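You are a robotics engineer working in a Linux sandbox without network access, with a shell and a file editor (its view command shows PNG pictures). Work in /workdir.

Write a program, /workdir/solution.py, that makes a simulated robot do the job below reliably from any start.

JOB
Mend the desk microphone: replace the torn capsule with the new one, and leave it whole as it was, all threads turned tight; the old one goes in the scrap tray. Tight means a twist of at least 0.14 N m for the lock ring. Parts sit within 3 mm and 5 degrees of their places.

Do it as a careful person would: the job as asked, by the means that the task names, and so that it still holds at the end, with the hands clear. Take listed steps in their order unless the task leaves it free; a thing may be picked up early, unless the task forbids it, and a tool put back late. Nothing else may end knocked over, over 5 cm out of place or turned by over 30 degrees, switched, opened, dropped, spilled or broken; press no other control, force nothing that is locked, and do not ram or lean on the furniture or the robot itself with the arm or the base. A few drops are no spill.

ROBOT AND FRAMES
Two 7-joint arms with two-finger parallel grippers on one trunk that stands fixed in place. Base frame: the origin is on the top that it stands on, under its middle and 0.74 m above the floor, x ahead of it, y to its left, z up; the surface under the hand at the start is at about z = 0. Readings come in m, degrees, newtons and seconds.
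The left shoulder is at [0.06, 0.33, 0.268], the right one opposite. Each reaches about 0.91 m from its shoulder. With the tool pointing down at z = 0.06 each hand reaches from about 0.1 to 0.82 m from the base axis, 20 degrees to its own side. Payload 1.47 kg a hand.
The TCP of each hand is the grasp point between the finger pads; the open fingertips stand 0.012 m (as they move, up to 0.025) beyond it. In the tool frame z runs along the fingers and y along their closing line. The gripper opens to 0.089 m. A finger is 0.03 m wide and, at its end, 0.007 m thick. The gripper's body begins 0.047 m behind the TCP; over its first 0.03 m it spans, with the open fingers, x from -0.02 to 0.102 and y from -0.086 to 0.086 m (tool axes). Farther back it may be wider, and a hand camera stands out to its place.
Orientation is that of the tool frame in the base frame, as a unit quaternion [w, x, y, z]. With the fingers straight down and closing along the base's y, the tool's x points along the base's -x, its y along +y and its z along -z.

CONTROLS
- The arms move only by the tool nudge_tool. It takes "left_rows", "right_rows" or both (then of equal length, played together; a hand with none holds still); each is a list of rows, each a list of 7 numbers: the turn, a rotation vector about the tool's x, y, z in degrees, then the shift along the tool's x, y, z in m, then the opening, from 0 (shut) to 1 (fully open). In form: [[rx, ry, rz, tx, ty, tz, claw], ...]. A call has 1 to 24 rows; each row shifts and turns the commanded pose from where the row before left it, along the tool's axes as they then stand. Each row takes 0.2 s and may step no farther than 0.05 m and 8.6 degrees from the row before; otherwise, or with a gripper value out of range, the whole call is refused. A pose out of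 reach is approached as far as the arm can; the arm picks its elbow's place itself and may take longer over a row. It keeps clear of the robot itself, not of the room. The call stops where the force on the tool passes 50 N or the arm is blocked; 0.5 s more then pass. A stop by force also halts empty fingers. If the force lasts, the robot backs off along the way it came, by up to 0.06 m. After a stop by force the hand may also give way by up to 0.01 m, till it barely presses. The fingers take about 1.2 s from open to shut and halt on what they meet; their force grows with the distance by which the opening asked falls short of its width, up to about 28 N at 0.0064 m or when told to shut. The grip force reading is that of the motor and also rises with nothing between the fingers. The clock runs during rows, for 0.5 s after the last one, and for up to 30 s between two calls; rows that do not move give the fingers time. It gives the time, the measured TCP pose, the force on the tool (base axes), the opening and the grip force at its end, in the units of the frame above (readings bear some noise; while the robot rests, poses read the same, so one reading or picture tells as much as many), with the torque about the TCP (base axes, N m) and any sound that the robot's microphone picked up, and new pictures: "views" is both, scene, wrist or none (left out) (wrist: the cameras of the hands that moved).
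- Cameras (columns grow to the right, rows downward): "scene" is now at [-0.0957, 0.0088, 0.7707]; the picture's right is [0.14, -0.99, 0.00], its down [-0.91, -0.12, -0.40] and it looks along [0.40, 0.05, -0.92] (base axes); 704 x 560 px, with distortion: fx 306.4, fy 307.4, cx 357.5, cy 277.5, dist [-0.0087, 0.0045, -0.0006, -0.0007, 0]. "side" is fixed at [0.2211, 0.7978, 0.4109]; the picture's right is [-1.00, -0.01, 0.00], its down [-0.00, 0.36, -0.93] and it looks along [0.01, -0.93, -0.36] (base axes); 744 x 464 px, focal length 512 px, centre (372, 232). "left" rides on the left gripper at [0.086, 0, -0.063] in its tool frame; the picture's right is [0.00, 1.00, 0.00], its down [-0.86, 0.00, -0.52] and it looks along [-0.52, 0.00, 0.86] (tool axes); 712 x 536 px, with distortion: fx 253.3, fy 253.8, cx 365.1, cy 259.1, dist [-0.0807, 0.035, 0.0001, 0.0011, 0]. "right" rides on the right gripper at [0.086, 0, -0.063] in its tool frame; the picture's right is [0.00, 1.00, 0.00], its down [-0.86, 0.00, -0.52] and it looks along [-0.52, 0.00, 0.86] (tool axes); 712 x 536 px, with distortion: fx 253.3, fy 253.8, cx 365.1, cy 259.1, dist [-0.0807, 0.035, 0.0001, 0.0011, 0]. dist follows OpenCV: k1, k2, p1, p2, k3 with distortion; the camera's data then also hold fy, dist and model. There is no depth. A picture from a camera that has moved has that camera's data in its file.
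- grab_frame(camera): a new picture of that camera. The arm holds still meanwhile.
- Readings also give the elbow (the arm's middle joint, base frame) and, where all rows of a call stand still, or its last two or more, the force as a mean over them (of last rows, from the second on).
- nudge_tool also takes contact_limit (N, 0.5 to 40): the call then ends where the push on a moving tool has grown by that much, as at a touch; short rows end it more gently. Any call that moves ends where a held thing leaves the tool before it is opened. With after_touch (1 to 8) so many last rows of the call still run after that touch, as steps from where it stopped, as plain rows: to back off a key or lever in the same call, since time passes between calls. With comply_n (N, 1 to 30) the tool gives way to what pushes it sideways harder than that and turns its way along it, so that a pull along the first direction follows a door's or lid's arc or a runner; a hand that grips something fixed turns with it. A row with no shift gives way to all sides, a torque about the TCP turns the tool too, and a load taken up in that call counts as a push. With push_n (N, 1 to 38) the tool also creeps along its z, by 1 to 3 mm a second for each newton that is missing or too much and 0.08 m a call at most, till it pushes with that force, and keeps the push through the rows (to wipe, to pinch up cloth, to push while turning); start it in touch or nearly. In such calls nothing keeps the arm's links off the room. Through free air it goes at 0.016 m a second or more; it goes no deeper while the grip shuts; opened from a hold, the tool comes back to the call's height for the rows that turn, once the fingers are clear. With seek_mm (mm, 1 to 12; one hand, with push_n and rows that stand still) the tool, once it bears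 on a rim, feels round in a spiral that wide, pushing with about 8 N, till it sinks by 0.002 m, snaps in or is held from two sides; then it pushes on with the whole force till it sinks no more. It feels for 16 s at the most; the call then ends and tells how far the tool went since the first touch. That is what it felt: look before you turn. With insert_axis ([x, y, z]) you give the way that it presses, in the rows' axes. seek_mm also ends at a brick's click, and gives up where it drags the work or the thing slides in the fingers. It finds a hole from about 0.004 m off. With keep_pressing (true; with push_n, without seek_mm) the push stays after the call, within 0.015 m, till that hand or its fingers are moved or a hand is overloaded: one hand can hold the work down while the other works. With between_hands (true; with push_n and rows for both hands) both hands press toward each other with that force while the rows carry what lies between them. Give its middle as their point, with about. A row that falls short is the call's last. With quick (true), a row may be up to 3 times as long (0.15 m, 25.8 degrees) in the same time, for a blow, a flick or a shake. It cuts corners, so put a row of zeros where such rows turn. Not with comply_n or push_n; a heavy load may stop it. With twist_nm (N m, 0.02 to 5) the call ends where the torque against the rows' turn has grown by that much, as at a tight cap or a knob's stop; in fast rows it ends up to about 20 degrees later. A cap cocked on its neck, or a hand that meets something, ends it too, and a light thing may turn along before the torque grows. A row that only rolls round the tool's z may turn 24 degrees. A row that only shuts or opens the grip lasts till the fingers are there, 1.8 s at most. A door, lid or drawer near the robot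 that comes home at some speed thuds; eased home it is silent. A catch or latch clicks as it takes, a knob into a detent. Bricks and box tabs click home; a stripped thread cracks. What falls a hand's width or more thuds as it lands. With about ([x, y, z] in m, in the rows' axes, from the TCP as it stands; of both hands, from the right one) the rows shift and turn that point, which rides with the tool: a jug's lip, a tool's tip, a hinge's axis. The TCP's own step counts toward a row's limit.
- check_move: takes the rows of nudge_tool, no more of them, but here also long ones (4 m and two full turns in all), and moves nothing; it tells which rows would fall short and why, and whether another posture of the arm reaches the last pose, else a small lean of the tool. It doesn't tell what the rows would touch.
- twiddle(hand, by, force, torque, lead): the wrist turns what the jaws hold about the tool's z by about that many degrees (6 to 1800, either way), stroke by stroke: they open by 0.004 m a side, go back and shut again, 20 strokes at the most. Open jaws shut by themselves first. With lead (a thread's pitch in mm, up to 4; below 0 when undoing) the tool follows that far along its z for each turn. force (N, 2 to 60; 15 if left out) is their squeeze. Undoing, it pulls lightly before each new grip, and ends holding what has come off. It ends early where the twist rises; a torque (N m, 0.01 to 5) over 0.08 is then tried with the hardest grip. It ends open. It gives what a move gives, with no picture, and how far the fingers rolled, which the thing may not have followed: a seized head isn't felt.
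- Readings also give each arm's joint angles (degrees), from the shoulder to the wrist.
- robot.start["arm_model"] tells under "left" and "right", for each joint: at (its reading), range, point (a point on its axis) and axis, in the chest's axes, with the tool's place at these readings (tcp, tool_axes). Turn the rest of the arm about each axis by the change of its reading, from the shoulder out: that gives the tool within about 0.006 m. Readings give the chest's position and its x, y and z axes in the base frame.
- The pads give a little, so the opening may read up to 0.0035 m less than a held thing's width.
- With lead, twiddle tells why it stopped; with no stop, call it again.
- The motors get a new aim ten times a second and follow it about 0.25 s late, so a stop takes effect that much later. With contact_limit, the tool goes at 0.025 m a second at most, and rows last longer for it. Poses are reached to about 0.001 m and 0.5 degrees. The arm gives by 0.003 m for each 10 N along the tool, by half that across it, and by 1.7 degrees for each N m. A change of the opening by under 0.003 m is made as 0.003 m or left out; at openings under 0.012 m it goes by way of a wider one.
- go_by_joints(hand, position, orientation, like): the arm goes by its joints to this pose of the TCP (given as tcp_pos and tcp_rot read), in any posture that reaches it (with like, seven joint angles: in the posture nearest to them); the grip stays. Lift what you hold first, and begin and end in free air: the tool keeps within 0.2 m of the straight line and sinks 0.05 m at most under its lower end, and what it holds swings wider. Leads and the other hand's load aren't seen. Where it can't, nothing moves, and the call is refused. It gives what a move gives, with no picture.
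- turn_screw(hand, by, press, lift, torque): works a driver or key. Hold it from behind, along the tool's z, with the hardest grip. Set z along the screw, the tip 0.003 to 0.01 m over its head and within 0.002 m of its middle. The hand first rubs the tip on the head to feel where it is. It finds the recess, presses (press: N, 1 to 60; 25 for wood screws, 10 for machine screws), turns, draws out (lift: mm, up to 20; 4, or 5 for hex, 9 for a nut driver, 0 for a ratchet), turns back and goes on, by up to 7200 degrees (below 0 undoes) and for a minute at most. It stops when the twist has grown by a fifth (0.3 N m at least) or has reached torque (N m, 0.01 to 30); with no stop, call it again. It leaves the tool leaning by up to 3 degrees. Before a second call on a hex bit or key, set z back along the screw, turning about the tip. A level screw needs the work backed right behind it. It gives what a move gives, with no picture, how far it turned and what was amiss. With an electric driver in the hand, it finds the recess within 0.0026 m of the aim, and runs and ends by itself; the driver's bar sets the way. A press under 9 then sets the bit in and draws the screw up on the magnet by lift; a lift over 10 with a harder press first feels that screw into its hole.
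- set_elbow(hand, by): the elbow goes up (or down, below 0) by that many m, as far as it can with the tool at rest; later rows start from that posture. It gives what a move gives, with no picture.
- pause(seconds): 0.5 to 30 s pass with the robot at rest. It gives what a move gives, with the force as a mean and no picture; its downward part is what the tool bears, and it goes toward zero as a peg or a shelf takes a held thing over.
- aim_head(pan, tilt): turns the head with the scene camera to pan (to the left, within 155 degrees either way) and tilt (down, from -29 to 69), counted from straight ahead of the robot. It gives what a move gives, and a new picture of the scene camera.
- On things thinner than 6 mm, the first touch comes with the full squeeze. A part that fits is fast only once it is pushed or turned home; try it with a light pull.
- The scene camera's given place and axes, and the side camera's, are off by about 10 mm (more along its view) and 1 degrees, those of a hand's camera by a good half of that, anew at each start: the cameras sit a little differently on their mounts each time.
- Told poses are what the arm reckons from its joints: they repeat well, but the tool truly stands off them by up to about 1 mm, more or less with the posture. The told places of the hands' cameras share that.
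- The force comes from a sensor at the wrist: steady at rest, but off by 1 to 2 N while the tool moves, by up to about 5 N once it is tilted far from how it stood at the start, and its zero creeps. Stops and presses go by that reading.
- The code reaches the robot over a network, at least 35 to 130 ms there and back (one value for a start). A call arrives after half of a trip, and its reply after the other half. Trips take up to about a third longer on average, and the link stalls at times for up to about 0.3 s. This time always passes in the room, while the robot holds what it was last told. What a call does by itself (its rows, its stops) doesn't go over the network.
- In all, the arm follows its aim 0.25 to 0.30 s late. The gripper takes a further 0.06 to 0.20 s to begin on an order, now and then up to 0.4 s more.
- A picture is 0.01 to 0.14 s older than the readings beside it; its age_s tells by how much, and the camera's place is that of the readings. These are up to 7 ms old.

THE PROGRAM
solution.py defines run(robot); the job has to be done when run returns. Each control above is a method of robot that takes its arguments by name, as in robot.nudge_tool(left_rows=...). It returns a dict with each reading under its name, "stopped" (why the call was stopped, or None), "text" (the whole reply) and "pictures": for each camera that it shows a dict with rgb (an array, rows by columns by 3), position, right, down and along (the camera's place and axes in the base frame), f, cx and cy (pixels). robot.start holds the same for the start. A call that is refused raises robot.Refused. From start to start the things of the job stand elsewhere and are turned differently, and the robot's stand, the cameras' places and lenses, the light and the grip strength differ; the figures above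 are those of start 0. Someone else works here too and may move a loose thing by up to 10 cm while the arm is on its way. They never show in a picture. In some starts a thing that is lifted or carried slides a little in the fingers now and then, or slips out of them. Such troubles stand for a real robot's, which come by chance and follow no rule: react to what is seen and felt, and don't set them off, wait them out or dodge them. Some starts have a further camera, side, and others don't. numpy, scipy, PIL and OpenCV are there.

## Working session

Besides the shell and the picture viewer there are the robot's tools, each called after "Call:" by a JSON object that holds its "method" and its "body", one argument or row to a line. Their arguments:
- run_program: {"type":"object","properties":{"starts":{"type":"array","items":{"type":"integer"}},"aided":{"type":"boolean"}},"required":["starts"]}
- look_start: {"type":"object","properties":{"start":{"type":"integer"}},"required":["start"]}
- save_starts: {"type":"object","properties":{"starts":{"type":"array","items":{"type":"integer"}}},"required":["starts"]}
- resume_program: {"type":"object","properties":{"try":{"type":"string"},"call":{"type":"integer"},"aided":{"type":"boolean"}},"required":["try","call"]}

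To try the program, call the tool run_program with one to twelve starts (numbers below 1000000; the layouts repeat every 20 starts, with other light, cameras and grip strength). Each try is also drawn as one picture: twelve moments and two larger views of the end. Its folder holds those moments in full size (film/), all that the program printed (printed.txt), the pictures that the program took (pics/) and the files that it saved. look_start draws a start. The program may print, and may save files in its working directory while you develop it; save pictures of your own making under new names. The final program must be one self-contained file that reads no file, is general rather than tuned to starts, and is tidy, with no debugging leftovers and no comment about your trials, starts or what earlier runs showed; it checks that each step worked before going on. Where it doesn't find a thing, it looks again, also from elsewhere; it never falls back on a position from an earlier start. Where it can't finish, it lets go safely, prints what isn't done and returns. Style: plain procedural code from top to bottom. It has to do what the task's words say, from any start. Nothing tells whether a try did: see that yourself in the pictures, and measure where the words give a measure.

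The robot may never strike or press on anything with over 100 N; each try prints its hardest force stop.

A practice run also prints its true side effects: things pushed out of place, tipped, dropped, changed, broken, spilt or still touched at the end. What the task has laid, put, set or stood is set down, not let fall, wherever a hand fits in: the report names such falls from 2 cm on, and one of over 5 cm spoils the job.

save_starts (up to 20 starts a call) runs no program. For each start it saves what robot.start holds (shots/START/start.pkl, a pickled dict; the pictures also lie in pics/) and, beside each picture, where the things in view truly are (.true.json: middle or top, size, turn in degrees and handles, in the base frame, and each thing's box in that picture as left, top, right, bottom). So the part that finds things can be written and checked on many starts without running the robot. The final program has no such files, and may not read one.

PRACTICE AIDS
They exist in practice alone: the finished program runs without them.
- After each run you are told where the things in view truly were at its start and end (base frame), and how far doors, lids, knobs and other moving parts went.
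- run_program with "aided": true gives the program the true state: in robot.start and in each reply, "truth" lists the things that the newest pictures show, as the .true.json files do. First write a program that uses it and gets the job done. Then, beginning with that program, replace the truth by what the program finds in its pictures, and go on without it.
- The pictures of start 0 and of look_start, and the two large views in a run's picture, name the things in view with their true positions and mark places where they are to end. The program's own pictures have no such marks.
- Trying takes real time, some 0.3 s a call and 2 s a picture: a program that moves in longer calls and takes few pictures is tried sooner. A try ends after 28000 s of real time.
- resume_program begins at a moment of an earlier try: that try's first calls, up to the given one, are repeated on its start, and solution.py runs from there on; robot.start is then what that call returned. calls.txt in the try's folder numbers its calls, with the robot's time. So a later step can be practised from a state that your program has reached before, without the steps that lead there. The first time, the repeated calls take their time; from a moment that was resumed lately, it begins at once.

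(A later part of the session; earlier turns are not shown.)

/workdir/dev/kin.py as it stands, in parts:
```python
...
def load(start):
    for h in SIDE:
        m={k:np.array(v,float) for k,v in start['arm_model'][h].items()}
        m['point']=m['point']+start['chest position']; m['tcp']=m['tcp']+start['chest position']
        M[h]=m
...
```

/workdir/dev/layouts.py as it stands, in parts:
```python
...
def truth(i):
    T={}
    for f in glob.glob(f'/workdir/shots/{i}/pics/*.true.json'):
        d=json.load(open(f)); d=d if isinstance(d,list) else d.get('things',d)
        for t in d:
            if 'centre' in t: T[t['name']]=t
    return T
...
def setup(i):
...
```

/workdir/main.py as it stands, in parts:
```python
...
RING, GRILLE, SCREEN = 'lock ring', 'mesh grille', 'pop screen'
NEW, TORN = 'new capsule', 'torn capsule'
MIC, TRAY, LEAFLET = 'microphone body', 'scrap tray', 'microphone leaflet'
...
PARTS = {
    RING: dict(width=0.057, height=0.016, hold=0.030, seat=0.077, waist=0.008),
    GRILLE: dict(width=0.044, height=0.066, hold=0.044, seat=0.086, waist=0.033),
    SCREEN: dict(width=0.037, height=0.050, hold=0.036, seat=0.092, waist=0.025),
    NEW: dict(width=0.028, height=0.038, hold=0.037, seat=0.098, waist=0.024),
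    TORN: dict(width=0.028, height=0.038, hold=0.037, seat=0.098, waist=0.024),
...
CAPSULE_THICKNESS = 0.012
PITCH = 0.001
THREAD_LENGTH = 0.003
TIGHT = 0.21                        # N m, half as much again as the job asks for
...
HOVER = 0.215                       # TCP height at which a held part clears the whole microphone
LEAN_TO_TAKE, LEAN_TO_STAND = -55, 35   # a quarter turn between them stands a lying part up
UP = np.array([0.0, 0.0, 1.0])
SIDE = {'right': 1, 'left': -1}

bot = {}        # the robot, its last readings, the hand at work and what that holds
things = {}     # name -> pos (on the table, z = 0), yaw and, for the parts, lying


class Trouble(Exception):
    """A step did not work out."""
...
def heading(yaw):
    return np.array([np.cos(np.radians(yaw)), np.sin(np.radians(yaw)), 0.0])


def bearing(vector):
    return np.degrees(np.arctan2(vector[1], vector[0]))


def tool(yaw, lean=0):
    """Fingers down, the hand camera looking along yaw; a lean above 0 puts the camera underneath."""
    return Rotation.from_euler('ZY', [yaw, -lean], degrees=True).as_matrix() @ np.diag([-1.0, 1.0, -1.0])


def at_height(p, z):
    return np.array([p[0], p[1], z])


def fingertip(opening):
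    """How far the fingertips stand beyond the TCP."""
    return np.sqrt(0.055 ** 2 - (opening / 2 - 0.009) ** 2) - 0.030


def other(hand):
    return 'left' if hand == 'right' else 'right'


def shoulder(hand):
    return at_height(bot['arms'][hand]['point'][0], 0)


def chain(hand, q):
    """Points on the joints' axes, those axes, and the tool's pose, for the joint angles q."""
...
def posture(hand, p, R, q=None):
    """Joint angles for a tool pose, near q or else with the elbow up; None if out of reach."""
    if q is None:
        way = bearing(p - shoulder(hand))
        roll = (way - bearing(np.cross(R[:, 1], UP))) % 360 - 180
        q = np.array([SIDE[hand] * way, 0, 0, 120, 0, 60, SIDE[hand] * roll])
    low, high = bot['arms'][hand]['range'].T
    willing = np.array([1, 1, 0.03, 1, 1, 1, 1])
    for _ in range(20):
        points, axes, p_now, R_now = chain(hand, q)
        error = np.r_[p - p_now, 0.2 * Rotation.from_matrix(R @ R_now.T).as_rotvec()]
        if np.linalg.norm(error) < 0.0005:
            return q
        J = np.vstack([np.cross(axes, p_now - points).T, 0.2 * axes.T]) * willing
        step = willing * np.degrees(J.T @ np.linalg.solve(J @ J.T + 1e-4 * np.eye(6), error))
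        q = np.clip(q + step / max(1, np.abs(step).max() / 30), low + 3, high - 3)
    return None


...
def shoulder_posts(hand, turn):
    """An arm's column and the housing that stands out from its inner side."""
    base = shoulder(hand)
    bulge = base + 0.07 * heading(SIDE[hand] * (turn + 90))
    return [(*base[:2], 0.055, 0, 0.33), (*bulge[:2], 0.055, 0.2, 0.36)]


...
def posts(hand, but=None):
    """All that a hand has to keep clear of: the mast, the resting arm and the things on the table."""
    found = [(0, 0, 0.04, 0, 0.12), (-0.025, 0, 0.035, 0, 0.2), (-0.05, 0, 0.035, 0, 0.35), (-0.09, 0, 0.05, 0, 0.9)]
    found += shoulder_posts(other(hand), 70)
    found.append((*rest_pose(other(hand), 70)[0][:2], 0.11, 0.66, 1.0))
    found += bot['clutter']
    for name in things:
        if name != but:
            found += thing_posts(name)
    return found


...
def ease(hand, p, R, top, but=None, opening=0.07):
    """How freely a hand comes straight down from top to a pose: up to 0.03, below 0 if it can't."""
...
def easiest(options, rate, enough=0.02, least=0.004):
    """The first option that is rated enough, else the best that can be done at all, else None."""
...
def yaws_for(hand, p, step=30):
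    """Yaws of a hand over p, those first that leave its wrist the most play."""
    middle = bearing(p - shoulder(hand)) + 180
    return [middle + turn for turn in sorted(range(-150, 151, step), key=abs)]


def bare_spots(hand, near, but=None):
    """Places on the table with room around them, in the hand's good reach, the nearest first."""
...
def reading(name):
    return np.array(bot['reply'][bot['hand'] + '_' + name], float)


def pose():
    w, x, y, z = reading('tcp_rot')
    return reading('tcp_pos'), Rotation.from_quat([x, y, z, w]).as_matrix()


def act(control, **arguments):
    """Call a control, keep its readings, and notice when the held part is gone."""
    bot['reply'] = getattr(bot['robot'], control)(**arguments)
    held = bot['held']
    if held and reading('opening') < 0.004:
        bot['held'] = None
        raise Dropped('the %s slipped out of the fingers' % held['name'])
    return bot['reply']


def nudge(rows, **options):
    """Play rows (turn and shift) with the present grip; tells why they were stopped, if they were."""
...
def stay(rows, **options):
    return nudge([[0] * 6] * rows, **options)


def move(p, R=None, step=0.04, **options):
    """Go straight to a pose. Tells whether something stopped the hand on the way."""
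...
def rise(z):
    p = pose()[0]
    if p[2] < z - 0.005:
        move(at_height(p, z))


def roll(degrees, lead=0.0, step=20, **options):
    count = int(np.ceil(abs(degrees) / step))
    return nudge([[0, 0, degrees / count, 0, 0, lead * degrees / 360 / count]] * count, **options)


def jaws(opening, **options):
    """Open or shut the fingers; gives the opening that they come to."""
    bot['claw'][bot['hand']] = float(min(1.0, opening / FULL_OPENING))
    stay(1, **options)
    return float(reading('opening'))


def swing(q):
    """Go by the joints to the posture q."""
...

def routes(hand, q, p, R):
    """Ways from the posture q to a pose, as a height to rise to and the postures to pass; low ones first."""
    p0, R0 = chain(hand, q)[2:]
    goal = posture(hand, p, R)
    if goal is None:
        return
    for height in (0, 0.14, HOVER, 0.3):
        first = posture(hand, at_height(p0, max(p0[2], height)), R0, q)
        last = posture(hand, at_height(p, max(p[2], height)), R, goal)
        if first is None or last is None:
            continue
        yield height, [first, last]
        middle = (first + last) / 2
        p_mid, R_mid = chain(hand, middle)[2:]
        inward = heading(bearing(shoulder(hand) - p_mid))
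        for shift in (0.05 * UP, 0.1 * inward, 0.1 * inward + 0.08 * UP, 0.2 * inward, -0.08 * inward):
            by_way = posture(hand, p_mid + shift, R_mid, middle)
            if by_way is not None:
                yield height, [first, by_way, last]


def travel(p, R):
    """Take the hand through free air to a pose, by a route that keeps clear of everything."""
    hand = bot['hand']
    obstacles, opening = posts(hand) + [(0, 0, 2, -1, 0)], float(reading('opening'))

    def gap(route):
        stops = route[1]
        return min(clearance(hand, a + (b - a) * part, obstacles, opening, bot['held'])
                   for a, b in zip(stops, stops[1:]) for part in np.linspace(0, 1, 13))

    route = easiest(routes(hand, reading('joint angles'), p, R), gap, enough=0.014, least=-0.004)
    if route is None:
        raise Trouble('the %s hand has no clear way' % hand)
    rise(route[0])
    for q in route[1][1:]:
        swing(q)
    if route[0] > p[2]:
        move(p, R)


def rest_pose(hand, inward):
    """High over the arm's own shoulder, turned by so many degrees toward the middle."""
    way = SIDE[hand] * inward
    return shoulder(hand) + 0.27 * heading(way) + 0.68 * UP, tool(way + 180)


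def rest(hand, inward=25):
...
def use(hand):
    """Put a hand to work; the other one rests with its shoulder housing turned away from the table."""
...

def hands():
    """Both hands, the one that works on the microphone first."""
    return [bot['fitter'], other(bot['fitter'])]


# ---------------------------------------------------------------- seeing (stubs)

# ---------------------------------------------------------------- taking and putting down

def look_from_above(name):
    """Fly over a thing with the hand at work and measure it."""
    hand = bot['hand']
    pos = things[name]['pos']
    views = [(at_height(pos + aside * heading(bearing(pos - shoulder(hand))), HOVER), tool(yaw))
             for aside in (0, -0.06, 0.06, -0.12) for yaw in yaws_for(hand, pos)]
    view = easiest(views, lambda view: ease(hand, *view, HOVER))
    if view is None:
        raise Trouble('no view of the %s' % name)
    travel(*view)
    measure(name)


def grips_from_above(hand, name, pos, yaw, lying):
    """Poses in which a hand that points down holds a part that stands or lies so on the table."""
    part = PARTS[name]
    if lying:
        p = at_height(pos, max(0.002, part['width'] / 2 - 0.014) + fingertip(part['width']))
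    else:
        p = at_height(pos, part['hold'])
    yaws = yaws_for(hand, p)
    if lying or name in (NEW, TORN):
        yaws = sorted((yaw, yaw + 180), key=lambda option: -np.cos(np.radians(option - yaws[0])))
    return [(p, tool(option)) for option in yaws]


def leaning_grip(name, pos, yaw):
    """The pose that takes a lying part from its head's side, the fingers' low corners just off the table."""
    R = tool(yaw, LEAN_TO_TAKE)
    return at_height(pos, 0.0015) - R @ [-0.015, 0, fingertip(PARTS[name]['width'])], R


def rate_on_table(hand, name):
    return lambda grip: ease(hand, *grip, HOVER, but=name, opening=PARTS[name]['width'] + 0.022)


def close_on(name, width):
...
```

```bash
cd /workdir && python3 - <<'E'
s=open('main.py').read()
head=s[:s.index('# ---------------------------------------------------------------- seeing (stubs)')]
head=head.replace("""things = {}     # name -> pos (on the table, z = 0), yaw and, for the parts, lying
""","""things = {}     # what is on the table: name -> pos (z = 0), yaw and, for the parts, lying
stack = []      # the parts that are on the microphone, the innermost first
""")
head=head.replace("""    bot['reply'] = getattr(bot['robot'], control)(**arguments)
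    held = bot['held']
    if held and reading('opening') < 0.004:
        bot['held'] = None
""","""    bot['reply'] = getattr(bot['robot'], control)(**arguments)
    bot['snapped'] |= 'snap' in bot['reply']['text'].partition('heard:')[2]
    held = bot['held']
    if held and reading('opening') < 0.004:
        bot['held'] = None
""")
tail='''# ---------------------------------------------------------------- seeing (stubs)

# ---------------------------------------------------------------- taking and putting down

def look_from_above(name):
    """Fly over a thing with the hand at work and measure it."""
    hand, pos = bot['hand'], things[name]['pos']
    views = [(at_height(pos + aside * heading(bearing(pos - shoulder(hand))), HOVER), tool(yaw))
             for aside in (0, -0.06, 0.06, -0.12, 0.12) for yaw in yaws_for(hand, pos)]
    view = easiest(views, lambda view: ease(hand, *view, HOVER))
    if view is None:
        raise Trouble('no view of the %s' % name)
    travel(*view)
    measure(name)


def has_moved(before, now):
    return np.linalg.norm(now['pos'] - before['pos']) > 0.015 or now.get('lying') != before.get('lying')


def grip_width(name, lying=False):
    return CAPSULE_THICKNESS if name in (NEW, TORN) and not lying else PARTS[name]['width']


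def wide_enough(name):
    return PARTS[name]['width'] + 0.024


def grips_from_above(hand, name, thing):
    """Poses in which a hand that points down holds a part that stands or lies so on the table."""
    part = PARTS[name]
    p = at_height(thing['pos'], part['hold'])
    if thing['lying']:
        p[2] = max(0.002, part['width'] / 2 - 0.014) + fingertip(part['width'])
    yaws = yaws_for(hand, p)
    if thing['lying'] or name in (NEW, TORN):
        yaws = sorted((thing['yaw'], thing['yaw'] + 180), key=lambda yaw: -np.cos(np.radians(yaw - yaws[0])))
    return [(p, tool(yaw)) for yaw in yaws]


def leaning_grips(hand, name, thing):
    """The pose that takes a lying part from its head's side, the fingers' low corners just off the table."""
    R = tool(thing['yaw'], LEAN_TO_TAKE)
    corner = R @ [-0.015, 0, fingertip(PARTS[name]['width'])]
    return [(at_height(thing['pos'], 0.0015) - corner, R)] if thing['lying'] else []


def rate_grip(hand, name, grip):
    return ease(hand, *grip, HOVER, but=name, opening=wide_enough(name))


def rate_taking(hand, name, thing, grips):
    return max((rate_grip(hand, name, grip) for grip in grips(hand, name, thing)[:5]), default=-1)


def close_on(name, lying=False):
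    """Shut the fingers and check that they have met this part."""
    if abs(jaws(0) - grip_width(name, lying)) > 0.003:
        jaws(wide_enough(name))
        raise Trouble('the fingers did not close on the %s' % name)


def note_held(name, anchor, lying=False, lean=0, twist=0):
    """Keep what is needed to put the part down: the point of it that will meet the table, and its turn."""
    p, R = pose()
    bot['held'] = dict(name=name, anchor=R.T @ (anchor - p), lying=lying, lean=lean, twist=twist)


def take_from_table(name, grips):
    """Take a part by the easiest of its grips, after a close look that shows it still there."""
    hand, part, before = bot['hand'], PARTS[name], things[name]
    grip = easiest(grips(hand, name, before), lambda grip: rate_grip(hand, name, grip), least=0)
    if grip is None:
        raise Trouble('the %s hand cannot get at the %s' % (hand, name))
    jaws(wide_enough(name))
    top = part['width'] if before['lying'] else part['height']
    close_view = (at_height(before['pos'], top + 0.065), tool(yaw_of(grip[1])))
    if ease(hand, *close_view, HOVER) > 0.004:
        travel(*close_view)
        measure(name)
    else:
        look_from_above(name)
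    thing = things[name]
    if has_moved(before, thing):
        raise Trouble('the %s is not where it was' % name)
    p, R = max(grips(hand, name, thing), key=lambda option: np.trace(option[1].T @ grip[1]))
    if grips is leaning_grips or np.linalg.norm((p - pose()[0])[:2]) > 0.02:
        travel(p + 0.07 * UP, R)
    move(p + min(0.03, top) * UP, R)
    if move(p, R, contact_limit=4) and pose()[0][2] > p[2] + 0.003:
        raise Trouble('the fingers met something over the %s' % name)
    close_on(name, thing['lying'])
    if grips is leaning_grips:
        axis = CAPSULE_THICKNESS / 2 if name in (NEW, TORN) else part['width'] / 2
        foot = at_height(thing['pos'], axis) - part['waist'] * heading(thing['yaw'])
        note_held(name, foot, lean=LEAN_TO_STAND, twist=90)
    else:
        note_held(name, thing['pos'], thing['lying'], twist=thing['yaw'] - yaw_of(R) if thing['lying'] else 0)
    del things[name]
    move(p + 0.05 * UP)


def put_down(p, R):
    """Lower the held part until it bears at about this pose, let go and draw the hand up."""
    name = bot['held']['name']
    travel(p + 0.06 * UP, R)
    move(p + 0.02 * UP, R)
    for limit in (2, 4):
        if move(p - 0.012 * UP, R, step=0.01, contact_limit=limit) and pose()[0][2] < p[2] + 0.003:
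            break
    bot['held'] = None
    jaws(float(reading('opening')) + 0.024)
    rise(PARTS[name]['height'] + 0.065)


def set_aside(taker):
    """Put the held part on a bare place of the table from which the hand named can go on with it."""
    hand, held = bot['hand'], bot['held']
    name, next_grips = held['name'], leaning_grips if held['lying'] else grips_from_above

    def placing(spot, yaw):
        R = tool(yaw, held['lean'])
        return spot - R @ held['anchor'], R, dict(pos=spot, yaw=yaw + held['twist'], lying=held['lying'])

    def rate(option):
        rating = rate_grip(hand, name, option[:2])
        return min(rating, rate_taking(taker, name, option[2], next_grips)) if rating > 0.004 else rating

    spots = bare_spots(hand, at_height(pose()[0], 0))
    option = easiest((placing(spot, yaw) for spot in spots[:80] for yaw in yaws_for(hand, spot, 50)[:5]), rate)
    if option is None:
        raise Trouble('no room for the %s' % name)
    put_down(*option[:2])
    things[name] = option[2]


def make_ready(name):
    """See to it that a part stands where the fitting hand can take it from above."""
    while things[name]['lying'] or rate_taking(bot['fitter'], name, things[name], grips_from_above) < 0.008:
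        ways = [(hand, grips) for grips in (leaning_grips, grips_from_above)
                for hand in (bot['working'], other(bot['working']))]
        way = easiest(ways, lambda way: rate_taking(way[0], name, things[name], way[1]), enough=0.012, least=0)
        if way is None:
            raise Trouble('no hand can get at the %s' % name)
        use(way[0])
        take_from_table(name, way[1])
        set_aside(way[0] if bot['held']['lying'] else bot['fitter'])
        look_from_above(name)


# ---------------------------------------------------------------- work on the microphone

def rate_at_microphone(hand, yaw):
    grip = at_height(things[MIC]['pos'], PARTS[RING]['seat'] + PARTS[RING]['hold'])
    return ease(hand, grip, tool(yaw), HOVER, but=MIC, opening=0.075)


def free_turn(hand):
    """The first and the last yaw of the longest stroke that a hand can make around the microphone."""
    middle = yaws_for(hand, things[MIC]['pos'])[0]
    best = run = []
    for yaw in middle + np.arange(-135, 136, 15):
        run = run + [yaw] if rate_at_microphone(hand, yaw) > 0.008 else []
        best = max(best, run, key=len)
    return (best[0], best[-1]) if best else (middle, middle)


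def choose_fitter():
    """The hand with the most room around the microphone; the right one if that has enough."""
    strokes = {hand: np.ptp(free_turn(hand)) for hand in SIDE}
    bot['fitter'] = 'right' if strokes['right'] >= min(200, strokes['left']) else 'left'
    if strokes[bot['fitter']] < 45:
        raise Trouble('no hand has room to work on the microphone')
    use(bot['fitter'])


def hover_over_microphone(name):
    """Bring the hand over the microphone, turned as this part needs it, and measure the microphone anew."""
    hand = bot['hand']
    for _ in range(4):
        before = things[MIC]
        low, high = free_turn(hand)
        yaw = (low + high) / 2
        if name in (NEW, TORN):
            yaws = sorted((before['yaw'], before['yaw'] + 180), key=lambda option: -np.cos(np.radians(option - yaw)))
            yaw = easiest(yaws, lambda option: rate_at_microphone(hand, option), least=0)
        if yaw is None or low == high:
            raise Trouble('the %s hand has no room at the microphone' % hand)
        travel(at_height(before['pos'], HOVER), tool(yaw))
        measure(MIC)
        turned = (things[MIC]['yaw'] - before['yaw'] + 90) % 180 - 90 if name in (NEW, TORN) else 0
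        if not has_moved(before, things[MIC]) and abs(turned) < 15:
            return tool(yaw + turned)
    raise Trouble('the microphone does not stay in one place')


def reach_for(name):
    """Bring the open fingers around a part that is on the microphone."""
    part = PARTS[name]
    jaws(wide_enough(name) - 0.006)
    R = hover_over_microphone(name)
    grip = at_height(things[MIC]['pos'], part['seat'] + part['hold'])
    move(at_height(grip, 0.18), R)
    if move(grip, R, contact_limit=4) and pose()[0][2] > grip[2] + 0.004:
        raise Trouble('the fingers met something over the %s' % name)


def holds_fast():
    """Pull lightly at what is gripped."""
    return bool(nudge([[0, 0, 0, 0, 0, -0.0005]] * 10, contact_limit=2.5))


def grip_ring(yaw):
    """Open the fingers, turn the hand to this yaw around the ring, and grip it again."""
    jaws(wide_enough(RING) - 0.006)
    middle = yaws_for(bot['hand'], things[MIC]['pos'])[0]
    now = middle + (yaw_of(pose()[1]) - middle + 180) % 360 - 180
    if abs(now - yaw) > 1:
        roll(now - yaw)
    move(at_height(things[MIC]['pos'], pose()[0][2]), tool(yaw))
    close_on(RING)


def unscrew():
    """Undo the ring stroke by stroke. The strokes are cut so that it comes free in the middle of one."""
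    low, high = free_turn(bot['hand'])
    whole = 360 * THREAD_LENGTH / PITCH
    count = np.ceil(whole / (high - low) - 0.5) + 0.5
    for _ in range(int(2 * count)):
        grip_ring(low)
        roll(-whole / count, PITCH)
        if not holds_fast():
            return
    raise Trouble('the lock ring does not come off')


def take_off(name):
    """Take a part off the microphone and lift it clear."""
    reach_for(name)
    if name == RING:
        unscrew()
    else:
        close_on(name)
    note_held(name, pose()[0] - PARTS[name]['hold'] * UP)
    if name == TORN and nudge([[0, 0, 0, 0, 0, -0.001]] * 20, contact_limit=21):
        bot['held'] = None
        raise Trouble('the torn capsule does not come off')
    stack.remove(name)
    if move(at_height(pose()[0], HOVER), contact_limit=10):
        raise Trouble('the %s is caught on the microphone' % name)


def press_home():
    """Push the capsule onto its blade, harder each time, until it snaps in."""
    for force in (12, 20, 28, 34, 38):
        if bot['snapped']:
            break
        stay(12, push_n=force, comply_n=2)
    stay(8, push_n=1, comply_n=1)
    if not holds_fast():
        raise Trouble('the new capsule has not gone home')


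def put_on(name):
    """Lower the held part onto its seat, feeling for the way in where it meets a rim."""
    R = hover_over_microphone(name)
    seat = PARTS[name]['seat'] + {RING: THREAD_LENGTH, NEW: 0.002}.get(name, 0)
    p = at_height(things[MIC]['pos'], seat) - R @ bot['held']['anchor']
    bot['snapped'] = False
    move(at_height(p, HOVER - 0.01), R)
    move(p - 0.006 * UP, R, contact_limit=2)
    for _ in range(4):
        if pose()[0][2] > p[2] + 0.002:
            stay(3, push_n=7, seek_mm=4)
    if pose()[0][2] > p[2] + 0.002:
        raise Trouble('the %s does not go onto its seat' % name)
    if name == NEW:
        press_home()
    bot['held'] = None
    stack.append(name)
    jaws(wide_enough(name) - 0.006)


def tighten():
    """Run the ring down its thread, then draw it up in small steps until the twist is right."""
    low, high = free_turn(bot['hand'])
    for _ in range(int(720 * THREAD_LENGTH / PITCH / (high - low)) + 1):
        grip_ring(high)
        if roll(high - low, PITCH, step=10, twist_nm=0.12):
            break
    grip_ring(high)
    for _ in range(20):
        roll(2)
        if reading('wrist_torque')[2] >= TIGHT:
            break
    else:
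        raise Trouble('the lock ring does not get tight')
    jaws(wide_enough(RING) - 0.006)


# ---------------------------------------------------------------- the steps of the job

def remove(name):
    if name in stack:
        choose_fitter()
        take_off(name)
    if bot['held'] and name != TORN:
        set_aside(bot['fitter'])


def tray_pose(hand, anchor):
    """The easiest pose that sets a held part on the tray's floor, upright if possible."""
    pos = at_height(things[TRAY]['pos'], 0.003)
    poses = ((pos - tool(yaw, lean) @ anchor, tool(yaw, lean))
             for lean in (0, -20, 20, -35, 35) for yaw in yaws_for(hand, pos))
    return easiest(poses, lambda option: ease(hand, *option, 0.12, but=TRAY, opening=0.04), enough=0.012)


def scrap(name):
    if not bot['held']:
        takers = [hand for hand in SIDE if tray_pose(hand, [0, 0, PARTS[name]['hold']])]
        use(max(takers or SIDE, key=lambda hand: rate_taking(hand, name, things[name], grips_from_above)))
        take_from_table(name, grips_from_above)
    if not tray_pose(bot['hand'], bot['held']['anchor']):
        set_aside(other(bot['hand']))
        raise Trouble('the tray is out of reach')
    before = things[TRAY]
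    look_from_above(TRAY)
    if has_moved(before, things[TRAY]):
        raise Trouble('the tray is not where it was')
    put_down(*tray_pose(bot['hand'], bot['held']['anchor']))


def fit(name):
    if name not in stack:
        if not bot['held']:
            make_ready(name)
            choose_fitter()
            take_from_table(name, grips_from_above)
        put_on(name)
    elif name == RING:
        reach_for(RING)
    if name == RING:
        tighten()
    rise(HOVER)


STEPS = [(make_ready, NEW, 'stand the new capsule up'),
         (remove, RING, 'unscrew the lock ring'),
         (remove, GRILLE, 'take off the grille'),
         (remove, SCREEN, 'take off the pop screen'),
         (remove, TORN, 'pull off the torn capsule'),
         (scrap, TORN, 'put the torn capsule in the scrap tray'),
         (fit, NEW, 'fit the new capsule'),
         (fit, SCREEN, 'put the pop screen back'),
         (fit, GRILLE, 'put the grille back'),
         (fit, RING, 'screw the lock ring tight')]


def recover(name):
    """After a step has failed: draw the hand clear and find out where its part is now."""
    if not bot['held'] and bot['claw'][bot['hand']] == 0:
        jaws(wide_enough(name))
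    rise(HOVER)
    if not bot['held'] and name not in stack and name not in things:
        search(name)


def begin(robot):
    """Read the arms' geometry and take both hands up, out of the head camera's view."""
    start = robot.start
    bot.update(robot=robot, reply=start, arms={}, claw=dict.fromkeys(SIDE, 1.0), working=None, held=None,
               snapped=False, clutter=[])
    things.clear()
    stack[:] = [TORN, SCREEN, GRILLE, RING]
    for hand in SIDE:
        arm = bot['arms'][hand] = {key: np.array(value, float) for key, value in start['arm_model'][hand].items()}
        arm['point'] += start['chest position']
        arm['tcp'] += start['chest position']
    for hand in sorted(SIDE, key=lambda hand: -SIDE[hand] * start[hand + '_tcp_pos'][1]):
        bot['hand'] = hand
        rise(0.42)
        swing(posture(hand, *rest_pose(hand, 25)))


def run(robot):
    begin(robot)
    survey()
    choose_fitter()
    calibrate()
    for number, (step, name, words) in enumerate(STEPS):
        for _ in range(6):
            try:
                step(name)
                break
            except Trouble as trouble:
                print('Could not %s yet: %s.' % (words, trouble))
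                recover(name)
        else:
            print('Not done: %s.' % '; '.join(words for _, _, words in STEPS[number:]))
            return
    rest(bot['hand'])
    print('The microphone is mended.')
'''
head=head.replace('''def at_height(p, z):''','''def yaw_of(R):
    return bearing(np.cross(R[:, 1], UP))


def at_height(p, z):''').replace("roll = (way - bearing(np.cross(R[:, 1], UP))) % 360 - 180","roll = (way - yaw_of(R)) % 360 - 180")
open('main.py','w').write(head+tail)
E
cat > dev/wrap.py <<'E'
"""Development wrapper: logs calls, and can replace main's vision by the truth."""
import sys, pickle, os, traceback, time, numpy as np
sys.path.insert(0, '/workdir')
import main as m
np.set_printoptions(precision=4, suppress=True, linewidth=200)
SAVE = True
class Proxy:
    def __init__(s, robot):
        s.robot = robot; s.start = robot.start; s.Refused = robot.Refused; s.n = 0; s.truth = {}; s.tag = ''
    def __getattr__(s, name):
        def f(**k):
            fr = [x.name for x in traceback.extract_stack()[:-1] if x.filename.endswith('main.py') and x.name not in ('act', 'nudge', 'run', 'stay')]
            try:
                r = getattr(s.robot, name)(**k)
            except s.robot.Refused as e:
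                s.n += 1; print(s.n, 'REFUSED', name, '>'.join(fr), str(e)[:200]); raise
            s.n += 1
            h = k.get('hand') or ('left' if 'left_rows' in k else 'right' if 'right_rows' in k else m.bot['hand'])
            o = {a: b for a, b in k.items() if a not in ('left_rows', 'right_rows', 'hand', 'position', 'orientation', 'like')}
            if h + '_tcp_pos' in r:
                snd = [l for l in r['text'].split('\n') if 'heard' in l]
                w, x, y, z = r[h + '_tcp_rot']; R = m.Rotation.from_quat([x, y, z, w]).as_matrix()
                print(f"{s.n} [{r['clock']:.0f}] {h[0]} {'>'.join(fr[-4:])} {' '.join(f'{a}={b}' for a, b in o.items())} p={np.array(r[h+'_tcp_pos'])} y={m.yaw_of(R):.0f} F={r[h+'_contact_force']} Tz={r[h+'_wrist_torque'][2]} op={r[h+'_opening']}",
                      ('STOP ' + r['stopped'].split('): ')[-1][:60]) if r['stopped'] else '', *snd, 'SHORT' if 'short' in r['text'] else '')
            if 'truth' in r and r.get('pictures'):
                s.truth = {t['name']: t for t in r['truth'] if 'centre' in t}
            if SAVE and r.get('pictures'):
                for cam, pic in r['pictures'].items():
                    meta = dict(cam=cam, call=s.n, where=fr, truth=r.get('truth'), stack=list(m.stack), held=m.bot['held'], things={a: dict(b) for a, b in m.things.items()},
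                                reply={a: b for a, b in r.items() if a not in ('pictures', 'truth')}, pic={a: b for a, b in pic.items() if a != 'rgb'}, tag=s.tag)
                    pickle.dump(meta, open(f'meta_{s.n:04d}_{cam}.pkl', 'wb'))
            return r
        return f

def from_truth(name, t):
    c = m.at_height(t['centre'], 0)
    if name == m.LEAFLET:
        return dict(pos=c - m.heading(t['yaw'] + 90) * t['size'][1] / 2, yaw=t['yaw'])
    if name in (m.MIC, m.TRAY):
        return dict(pos=c, yaw=t['yaw'])
    if 45 < t['tilt'] < 135:
        u = t['yaw'] - 90
        return dict(pos=c + (m.PARTS[name]['waist'] - m.PARTS[name]['height'] / 2) * m.heading(u), yaw=u, lying=True)
    return dict(pos=c, yaw=t['yaw'], lying=False)
def show(name):
    t = m.bot['robot'].truth.get(name)
    print('    TRUTH', name, t and (t['centre'], 'yaw', t['yaw'], 'tilt', t['tilt'], t['foot_top_z']))
def t_survey():
    m.act('aim_head', pan=0, tilt=66)
    T = m.bot['robot'].truth
    for n in (m.MIC, m.TRAY, m.LEAFLET, m.NEW):
        show(n); m.things[n] = from_truth(n, T[n])
def t_measure(name):
    m.bot['robot'].tag = name
    m.act('grab_frame', camera=m.bot['hand']); show(name)
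    if m.bot['held']:
        t = m.bot['robot'].truth.get(m.bot['held']['name']); p, R = m.pose()
        if t: print('    HELD', t['name'], 'centre in tool', 1000 * R.T @ (t['centre'] - p), 'tilt', t['tilt'], 'yaw-hand', round(t['yaw'] - m.yaw_of(R)))
    if name not in m.bot['robot'].truth:
        m.rise(m.HOVER); return t_search(name)
    m.things[name] = from_truth(name, m.bot['robot'].truth[name])
def t_search(name):
    for h in (m.other(m.bot['hand']), m.bot['hand']): m.rest(h)
    m.bot['working'] = None
    m.bot['robot'].tag = name
    m.act('grab_frame', camera='scene'); show(name)
    t = m.bot['robot'].truth[name]
    if name in m.PARTS and t['foot_top_z'][0] > 0.05: m.stack.append(name)
    else: m.things[name] = from_truth(name, t)
    m.use(m.bot['fitter'])
def t_calibrate():
    low, high = m.free_turn(m.bot['hand'])
    for yaw in np.linspace(low, high, 5):
        m.travel(m.at_height(m.things[m.MIC]['pos'], m.HOVER), m.tool(yaw)); t_measure(m.MIC)
def aided(*names):
    for n in names: setattr(m, n, globals()['t_' + n])
def run(robot):
    t0 = time.process_time()
    P = Proxy(robot)
    try:
        m.run(P)
    except Exception:
        traceback.print_exc(file=sys.stdout)
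    print('END calls', P.n, 'clock', m.bot['reply']['clock'], 'cpu %.0f' % (time.process_time() - t0))
E
cat > solution.py <<'E'
import sys
sys.path.insert(0, '/workdir/dev')
import wrap
wrap.aided('survey', 'measure', 'search', 'calibrate')
run = wrap.run
E
python3 -c "import solution"
```

```text
(no output)
```

Call:
{"method": "run_program", "body": {
  "starts": [0],
  "aided": true
}}

```text
start 0: the program ran to its end; ended at 1 s after 1 calls; force stops 0; side effects: none; picture: runs/022_start0/film.png
truly, at the start (base frame, m): microphone body middle [0.206, 0.066, 0.053], turned -37.0 degrees; mesh grille middle [0.206, 0.066, 0.119], turned -37.0 degrees; new capsule middle [0.264, -0.273, 0.007], turned -11.0 degrees; lock ring middle [0.206, 0.066, 0.085], turned -37.0 degrees; scrap tray top [0.225, 0.28, 0.003], turned -90.0 degrees; microphone leaflet middle [0.447, 0.067, 0.133], turned -82.0 degrees; scrap tray middle [0.225, 0.28, 0.013], turned -90.0 degrees
truly, at the end (base frame, m): microphone body middle [0.206, 0.066, 0.053], turned -37.0 degrees; mesh grille middle [0.206, 0.066, 0.119], turned -37.0 degrees; new capsule middle [0.264, -0.273, 0.007], turned -11.0 degrees; lock ring middle [0.206, 0.066, 0.085], turned -37.0 degrees; scrap tray top [0.225, 0.28, 0.003], turned -90.0 degrees; microphone leaflet middle [0.447, 0.067, 0.133], turned -82.0 degrees; scrap tray middle [0.225, 0.28, 0.013], turned -90.0 degrees
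1 [1] r begin>rise>move  p=[ 0.3793 -0.0988  0.4195] y=0 F=[-0.2, 0.1, -0.1] Tz=-0.02 op=0.0889  
Traceback (most recent call last):
  File "/workdir/dev/wrap.py", line 81, in run
    m.run(P)
    ~~~~~^^^
  File "/workdir/main.py", line 749, in run
    begin(robot)
    ~~~~~^^^^^^^
  File "/workdir/main.py", line 745, in begin
    swing(posture(hand, *rest_pose(hand, 25)))
    ~~~~~^^^^^^^^^^^^^^^^^^^^^^^^^^^^^^^^^^^^^
  File "/workdir/main.py", line 283, in swing
    p, R = chain(bot['hand'], q)[2:]
           ~~~~~^^^^^^^^^^^^^^^^
  File "/workdir/main.py", line 81, in chain
    turns = Rotation.from_rotvec(arm['axis'] * (q - arm['at'])[:, None], degrees=True).as_matrix()
                                                ~~^~~~~~~~~~~
TypeError: unsupported operand type(s) for -: 'NoneType' and 'float'
END calls 1 clock 1.0 cpu 0
```

```bash
cd /workdir && python3 - <<'E'
import sys; sys.path.insert(0,'dev')
import layouts, main as m, numpy as np
np.set_printoptions(precision=3,suppress=True)
layouts.setup(0)
print(m.bot['arms']['right']['range'].T)
for q2,q4,q6 in [(-15,64,131),(-10,50,140),(-5,45,140),(0,40,140),(-10,55,135),(0,45,135)]:
    pts,_,p,R=m.chain('right',np.array([25,q2,0,q4,0,q6,0.]))
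    print(q2,q4,q6,p,np.linalg.norm((p-m.shoulder('right'))[:2]),R[:,2],pts[3],pts[5])
E
```

```text
[[-175. -116. -175.   -3. -175.  -95. -175.]
 [ 175.  118.  175.  181.  175.  178.  175.]]
-15 64 131 [ 0.294 -0.221  0.601] 0.25848367112363985 [-0. -0. -1.] [ 0.037 -0.341  0.565] [ 0.226 -0.253  0.848]
-10 50 140 [ 0.275 -0.229  0.631] 0.23757608313721196 [-0. -0. -1.] [ 0.061 -0.33   0.566] [ 0.207 -0.262  0.878]
-5 45 140 [ 0.299 -0.219  0.63 ] 0.2635186862901158 [-0. -0. -1.] [ 0.084 -0.319  0.564] [ 0.23  -0.251  0.877]
0 40 140 [ 0.322 -0.208  0.626] 0.28925746078328035 [-0. -0. -1.] [ 0.108 -0.308  0.561] [ 0.253 -0.24   0.873]
-10 55 135 [ 0.299 -0.218  0.616] 0.26417261370295153 [-0. -0. -1.] [ 0.061 -0.33   0.566] [ 0.231 -0.25   0.863]
0 45 135 [ 0.346 -0.196  0.611] 0.3158538370879146 [-0. -0. -1.] [ 0.108 -0.308  0.561] [ 0.278 -0.229  0.858]
```

```bash
cd /workdir && python3 - <<'E'
s=open('main.py').read()
a=s.index('def rest_pose(hand, inward):'); b=s.index('def hands():'); c=s.index('# ---------------------------------------------------------------- seeing')
s=s[:a]+'''def rest(hand, q=READY):
    """Raise an arm over its own shoulder."""
    bot['hand'] = hand
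    if pose()[0][2] < 0.55:
        travel(*chain(hand, READY)[2:], READY)
    if np.abs(reading('joint angles') - q).max() > 10:
        swing(q)


def use(hand):
    """Put a hand to work; the other one rests with its shoulder housing turned away from the table."""
    if bot['working'] != hand:
        rest(other(hand))
        rest(hand)
        rest(other(hand), IDLE)
    bot['hand'] = bot['working'] = hand


'''+s[c:]
s=s.replace("""SIDE = {'right': 1, 'left': -1}
""","""SIDE = {'right': 1, 'left': -1}
READY = np.array([25.0, -15, 0, 64, 0, 131, 0])     # joint angles: the hand high up, the table in plain view
IDLE = np.array([70.0, -10, 0, 45, 0, 70, 0])       # joint angles: out of the other arm's way
""")
s=s.replace("""    found += shoulder_posts(other(hand), 70)
    found.append((*rest_pose(other(hand), 70)[0][:2], 0.11, 0.66, 1.0))
""","""    found += shoulder_posts(other(hand), IDLE[0])
""")
s=s.replace('''def routes(hand, q, p, R):
    """Ways from the posture q to a pose, as a height to rise to and the postures to pass; low ones first."""
    p0, R0 = chain(hand, q)[2:]
    goal = posture(hand, p, R)
''','''def routes(hand, q, p, R, near):
    """Ways from the posture q to a pose, as a height to rise to and the postures to pass; low ones first."""
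    p0, R0 = chain(hand, q)[2:]
    goal = posture(hand, p, R, near)
''').replace("def travel(p, R):","def travel(p, R, near=None):").replace("routes(hand, reading('joint angles'), p, R)","routes(hand, reading('joint angles'), p, R, near)").replace("swing(posture(hand, *rest_pose(hand, 25)))","swing(READY)")
open('main.py','w').write(s)
E
cat > dev/mock.py <<'E'
"""Kinematic mock of the robot, to test the planning logic offline."""
import sys, pickle, io, contextlib, numpy as np
sys.path.insert(0, '/workdir'); sys.path.insert(0, '/workdir/dev')
import main as m, layouts, wrap
from scipy.spatial.transform import Rotation as Rot
class Mock:
    class Refused(Exception): pass
    def __init__(s, i):
        s.start = pickle.load(open(f'/workdir/shots/{i}/start.pkl', 'rb')); s.T = layouts.truth(i)
        if m.TRAY not in s.T: s.T[m.TRAY] = dict(name=m.TRAY, centre=[.225, .23, .013], yaw=-90, tilt=0, size=[.12, .09, .025], foot_top_z=[0, .025])
        s.q = {h: np.array(s.start[h + '_joint angles']) for h in m.SIDE}; s.op = {h: .089 for h in m.SIDE}
        s.mic = m.at_height(s.T[m.MIC]['centre'], 0); s.clock = 0; s.held = None; s.angle = 1080; s.fast = False; s.tz = 0; s.heard = ''
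        Z = lambda a: Rot.from_euler('z', a, degrees=True).as_matrix()
        s.obj = {n: [s.mic + [0, 0, m.PARTS[n]['seat']], Z(s.T[m.MIC]['yaw'])] for n in (m.RING, m.GRILLE, m.SCREEN, m.TORN)}
        R = Z(s.T[m.NEW]['yaw']) @ Rot.from_euler('x', 90, degrees=True).as_matrix()
        s.obj[m.NEW] = [np.array(s.T[m.NEW]['centre']) - .019 * R[:, 2], R]
    def pose(s, h): return m.chain(h, s.q[h])[2:]
    def reply(s, stopped=None, pics=False):
        r = dict(stopped=stopped, text=s.heard, clock=s.clock); s.heard = ''
        for h in m.SIDE:
            p, R = s.pose(h); x, y, z, w = Rot.from_matrix(R).as_quat()
            r.update({h + '_tcp_pos': p, h + '_tcp_rot': [w, x, y, z], h + '_contact_force': [0, 0, 0], h + '_wrist_torque': [0, 0, s.tz], h + '_opening': s.op[h], h + '_joint angles': s.q[h]})
        if pics:
            r['pictures'] = {'x': {}}; T = [s.T[n] for n in (m.MIC, m.TRAY, m.LEAFLET)]
            for n, (f, R) in s.obj.items():
                T.append(dict(name=n, centre=f + R[:, 2] * m.PARTS[n]['height'] / 2, yaw=m.bearing(R[:, 0]), tilt=np.degrees(np.arccos(np.clip(R[2, 2], -1, 1))), foot_top_z=[f[2], 0]))
            r['truth'] = T
        return r
    def carry(s, h):
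        if s.held:
            n, f, R0 = s.held; p, R = s.pose(h); s.obj[n] = [p + R @ f, R @ R0]
    def go_by_joints(s, hand, position, orientation, like):
        s.clock += 2; s.q[hand] = np.array(like); s.carry(hand); return s.reply()
    def grab_frame(s, camera): return s.reply(pics=True)
    def aim_head(s, pan, tilt): return s.reply(pics=True)
    def nudge_tool(s, left_rows=None, right_rows=None, contact_limit=None, twist_nm=None, push_n=None, **k):
        h = 'left' if left_rows else 'right'; s.clock += .6
        for row in left_rows or right_rows:
            if np.linalg.norm(row[3:6]) > .05 or np.linalg.norm(row[:3]) > (24 if not any(row[:2]) else 8.6): raise s.Refused('long row')
            s.clock += max(.2, np.linalg.norm(row[3:6]) / .025 if contact_limit else 0)
            p, R = s.pose(h)
            if row[6] == 0 and not s.held:
                s.clock += 1; s.op[h] = 0
                c = [(np.linalg.norm(f + R0[:, 2] * m.PARTS[n]['height'] / 2 - p - .012 * R[:, 2]), n) for n, (f, R0) in s.obj.items()]
                c = [(-m.PARTS[n]['width'], n) for d, n in c if d < .03]
                if c:
                    n = min(c)[1]; f, R0 = s.obj[n]; s.held = (n, R.T @ (f - p), R.T @ R0)
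                    s.op[h] = .012 if n in (m.NEW, m.TORN) and abs(R0[:, 1] @ R[:, 1]) > .7 else m.PARTS[n]['width']
            elif row[6] > 0:
                s.held = None; s.op[h] = row[6] * .089; s.tz = 0
            n = s.held and s.held[0]; on = n and np.linalg.norm((s.obj[n][0] - s.mic)[:2]) < .01 and s.obj[n][0][2] < .102
            if on and n == m.NEW and push_n and push_n > 20: s.fast = True; s.heard = 'heard: snap'
            if on and n == m.RING:
                s.angle = max(0, s.angle + row[2]); s.tz = max(0, (s.angle - 1050) * .008)
                if twist_nm and s.tz > twist_nm: s.angle = 1060; return s.reply('twist')
            if on and contact_limit and row[5] < 0 and (n == m.RING and s.angle > 0 or n == m.NEW and s.fast): return s.reply('force')
            p1 = p + R @ row[3:6]; R1 = R @ Rot.from_rotvec(row[:3], degrees=True).as_matrix(); stop = None
            if n and contact_limit and p1[2] < p[2]:
                f, R0 = s.obj[n]; low = f[2] - (m.PARTS[n]['width'] / 2 if n not in (m.NEW, m.TORN) else .006) * (abs(R0[2, 2]) < .5)
                floor = m.PARTS[n]['seat'] + (.003 if n == m.RING else 0) if np.linalg.norm((f - s.mic)[:2]) < .01 else 0
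                if low + p1[2] - p[2] < floor: p1[2] = p[2] + floor - low; stop = 'force'
            q = m.posture(h, p1, R1, s.q[h])
            if q is None: print('MOCK out of reach', p1, s.q[h]); return s.reply('blocked')
            for _ in range(2):
                pts, ax, pn, Rn = m.chain(h, q); e = np.r_[p1 - pn, .2 * Rot.from_matrix(R1 @ Rn.T).as_rotvec()]
                J = np.vstack([np.cross(ax, pn - pts).T, .2 * ax.T]); q = q + np.degrees(J.T @ np.linalg.solve(J @ J.T + 1e-6 * np.eye(6), e))
            s.q[h] = q; s.carry(h)
            if stop: return s.reply(stop)
        return s.reply()
if __name__ == '__main__':
    wrap.SAVE = False; wrap.aided('survey', 'measure', 'search', 'calibrate')
    for i in map(int, sys.argv[1:]):
        r = Mock(i); out = io.StringIO()
        with contextlib.redirect_stdout(out): wrap.run(r)
        open(f'/tmp/mock{i}.txt', 'w').write(out.getvalue())
        L = [l for l in out.getvalue().split('\n') if l and not l[0].isdigit() and not l.startswith(('    TRUTH', '    HELD'))]
        print(i, m.bot.get('fitter'), '\n   '.join(L[-14:]))
E
time python3 dev/mock.py 0 1 2 3 4
```

```text
0 right The microphone is mended.
   END calls 237 clock 363.0666467675589 cpu 5
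1 right The microphone is mended.
   END calls 235 clock 365.78665877667197 cpu 4
2 right The microphone is mended.
   END calls 239 clock 367.4666567117156 cpu 3
3 right The microphone is mended.
   END calls 236 clock 359.26666221710855 cpu 3
4 right The microphone is mended.
   END calls 226 clock 341.46664408891456 cpu 3
real	0m19.053s
user	0m18.676s
sys	0m0.098s
```

```bash
cd /workdir && python3 dev/mock.py 5 6 7 8 9 10 11 12 13 14 15 16 17 18 19 2>&1 | cut -c1-200
```

```text
5 right The microphone is mended.
   END calls 223 clock 347.1866598053513 cpu 4
6 right The microphone is mended.
   END calls 232 clock 353.0666541925235 cpu 4
7 right The microphone is mended.
   END calls 226 clock 350.7866538153338 cpu 3
8 right The microphone is mended.
   END calls 305 clock 428.0742599695764 cpu 3
9 right The microphone is mended.
   END calls 225 clock 350.38666039941717 cpu 3
10 left The microphone is mended.
   END calls 230 clock 349.06666641817577 cpu 4
11 right The microphone is mended.
   END calls 230 clock 348.6666633525259 cpu 3
12 right The microphone is mended.
   END calls 323 clock 442.87519410425676 cpu 3
13 right The microphone is mended.
   END calls 222 clock 344.9866586331059 cpu 3
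14 right The microphone is mended.
   END calls 222 clock 342.98666632205686 cpu 3
15 right The microphone is mended.
   END calls 240 clock 369.26666366770837 cpu 4
16 right The microphone is mended.
   END calls 239 clock 364.8666608311849 cpu 3
17 right The microphone is mended.
   END calls 217 clock 334.5866662212104 cpu 3
18 right The microphone is mended.
   END calls 234 clock 356.8666647349385 cpu 3
19 right The microphone is mended.
   END calls 237 clock 362.66666548777806 cpu 3
```

Call:
{"method": "run_program", "body": {
  "starts": [0],
  "aided": true
}}

```text
start 0: the program ran to its end; ended at 11 s after 5 calls; force stops 0; side effects: none; picture: runs/023_start0/film.png
truly, at the start (base frame, m): microphone body middle [0.206, 0.066, 0.053], turned -37.0 degrees; mesh grille middle [0.206, 0.066, 0.119], turned -37.0 degrees; new capsule middle [0.264, -0.273, 0.007], turned -11.0 degrees; lock ring middle [0.206, 0.066, 0.085], turned -37.0 degrees; scrap tray top [0.225, 0.28, 0.003], turned -90.0 degrees; microphone leaflet middle [0.447, 0.067, 0.133], turned -82.0 degrees; scrap tray middle [0.225, 0.28, 0.013], turned -90.0 degrees
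truly, at the end (base frame, m): microphone body middle [0.206, 0.066, 0.053], turned -37.0 degrees; mesh grille middle [0.206, 0.066, 0.119], turned -37.0 degrees; new capsule middle [0.264, -0.273, 0.007], turned -11.0 degrees; lock ring middle [0.206, 0.066, 0.085], turned -37.0 degrees; scrap tray top [0.225, 0.28, 0.003], turned -90.0 degrees
1 [1] r begin>rise>move  p=[ 0.3793 -0.0988  0.4195] y=0 F=[-0.2, 0.1, -0.1] Tz=-0.02 op=0.0889  
2 [5] r begin>swing  p=[ 0.2941 -0.221   0.6006] y=-155 F=[-0.1, 0.2, -0.2] Tz=0.01 op=0.0889  
3 [6] l begin>rise>move  p=[0.3947 0.2408 0.421 ] y=0 F=[-0.2, 0.1, 0.1] Tz=-0.01 op=0.0889  
4 [9] l begin>swing  p=[0.2943 0.2213 0.6011] y=155 F=[0.0, 0.0, -0.1] Tz=0.0 op=0.0889  
5 [10] l  pan=0 tilt=66 p=[0.2944 0.2212 0.601 ] y=155 F=[0.0, -0.1, 0.1] Tz=0.0 op=0.0889  
    TRUTH microphone body ([0.206, 0.066, 0.053], 'yaw', -37.0, 'tilt', 0, [0.0, 0.106])
    TRUTH scrap tray None
Traceback (most recent call last):
  File "/workdir/dev/wrap.py", line 81, in run
    m.run(P)
    ~~~~~^^^
  File "/workdir/main.py", line 740, in run
    survey()
    ~~~~~~^^
  File "/workdir/dev/wrap.py", line 52, in t_survey
    show(n); m.things[n] = from_truth(n, T[n])
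                                         ~^^^
KeyError: 'scrap tray'
END calls 5 clock 10.5 cpu 0
```

```bash
cd /workdir && ls runs/023_start0 runs/023_start0/pics
```

```text
runs/023_start0:
calls.txt
film
film.png
meta_0005_scene.pkl
pics
printed.txt
solution.py

runs/023_start0/pics:
000_left.json
000_left.png
000_right.json
000_right.png
000_scene.json
000_scene.png
000_side.json
000_side.png
006_scene.json
006_scene.png
```

View /workdir/runs/023_start0/pics/005_scene.png

```text
The path /workdir/runs/023_start0/pics/005_scene.png does not exist. Please provide a valid path.
```

View /workdir/runs/023_start0/pics/006_scene.png

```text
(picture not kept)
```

```bash
cd /workdir && python3 -c "
import pickle
d=pickle.load(open('runs/023_start0/meta_0005_scene.pkl','rb'))
for t in d['truth']: print(t)
print(d['pic'])"
```

```text
{'name': 'microphone body', 'centre': [0.206, 0.066, 0.053], 'size': [0.132, 0.132, 0.106], 'yaw': -37.0, 'tilt': 0, 'foot_top_z': [0.0, 0.106]}
{'name': 'mesh grille', 'centre': [0.206, 0.066, 0.119], 'size': [0.049, 0.049, 0.066], 'yaw': -37.0, 'tilt': 0, 'foot_top_z': [0.086, 0.152]}
{'name': 'new capsule', 'centre': [0.264, -0.273, 0.007], 'size': [0.028, 0.014, 0.038], 'yaw': -11.0, 'tilt': 92, 'foot_top_z': [-0.001, 0.014]}
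{'name': 'lock ring', 'centre': [0.206, 0.066, 0.085], 'size': [0.057, 0.057, 0.016], 'yaw': -37.0, 'tilt': 0, 'foot_top_z': [0.077, 0.093]}
{'name': 'scrap tray', 'top': [0.225, 0.28, 0.003], 'size': [0.108, 0.078], 'yaw': -90.0}
{'position': array([-0.0944,  0.    ,  0.7712]), 'right': array([ 3.e-04, -1.e+00,  0.e+00]), 'down': array([-9.137e-01, -2.000e-04, -4.063e-01]), 'along': array([ 4.063e-01,  1.000e-04, -9.137e-01]), 'f': 306.4, 'cx': 357.5, 'cy': 277.5, 'fy': 307.4, 'dist': array([-0.0087,  0.0045, -0.0006, -0.0007,  0.    ]), 'model': 'radial', 'age_s': 0.036}
```

```bash
cd /workdir && python3 - <<'E'
s=open('dev/wrap.py').read()
s=s.replace("s.truth = {t['name']: t for t in r['truth'] if 'centre' in t}","s.truth = {t['name']: {'centre': t.get('top'), 'tilt': 0, 'foot_top_z': 0, **t} for t in r['truth']}")
s=s.replace("""    for n in (m.MIC, m.TRAY, m.LEAFLET, m.NEW):
""","""    import layouts
    L = min((layouts.truth(i) for i in range(20)), key=lambda L: np.linalg.norm(np.array(L[m.MIC]['centre']) - T[m.MIC]['centre']))
    T = {**L, **T}
    for n in (m.MIC, m.TRAY, m.LEAFLET, m.NEW):
""").replace("f'meta_{s.n:04d}_{cam}.pkl'","f'meta_{s.n + 1:03d}_{cam}.pkl'")
open('dev/wrap.py','w').write(s)
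E
```

```text
(no output)
```

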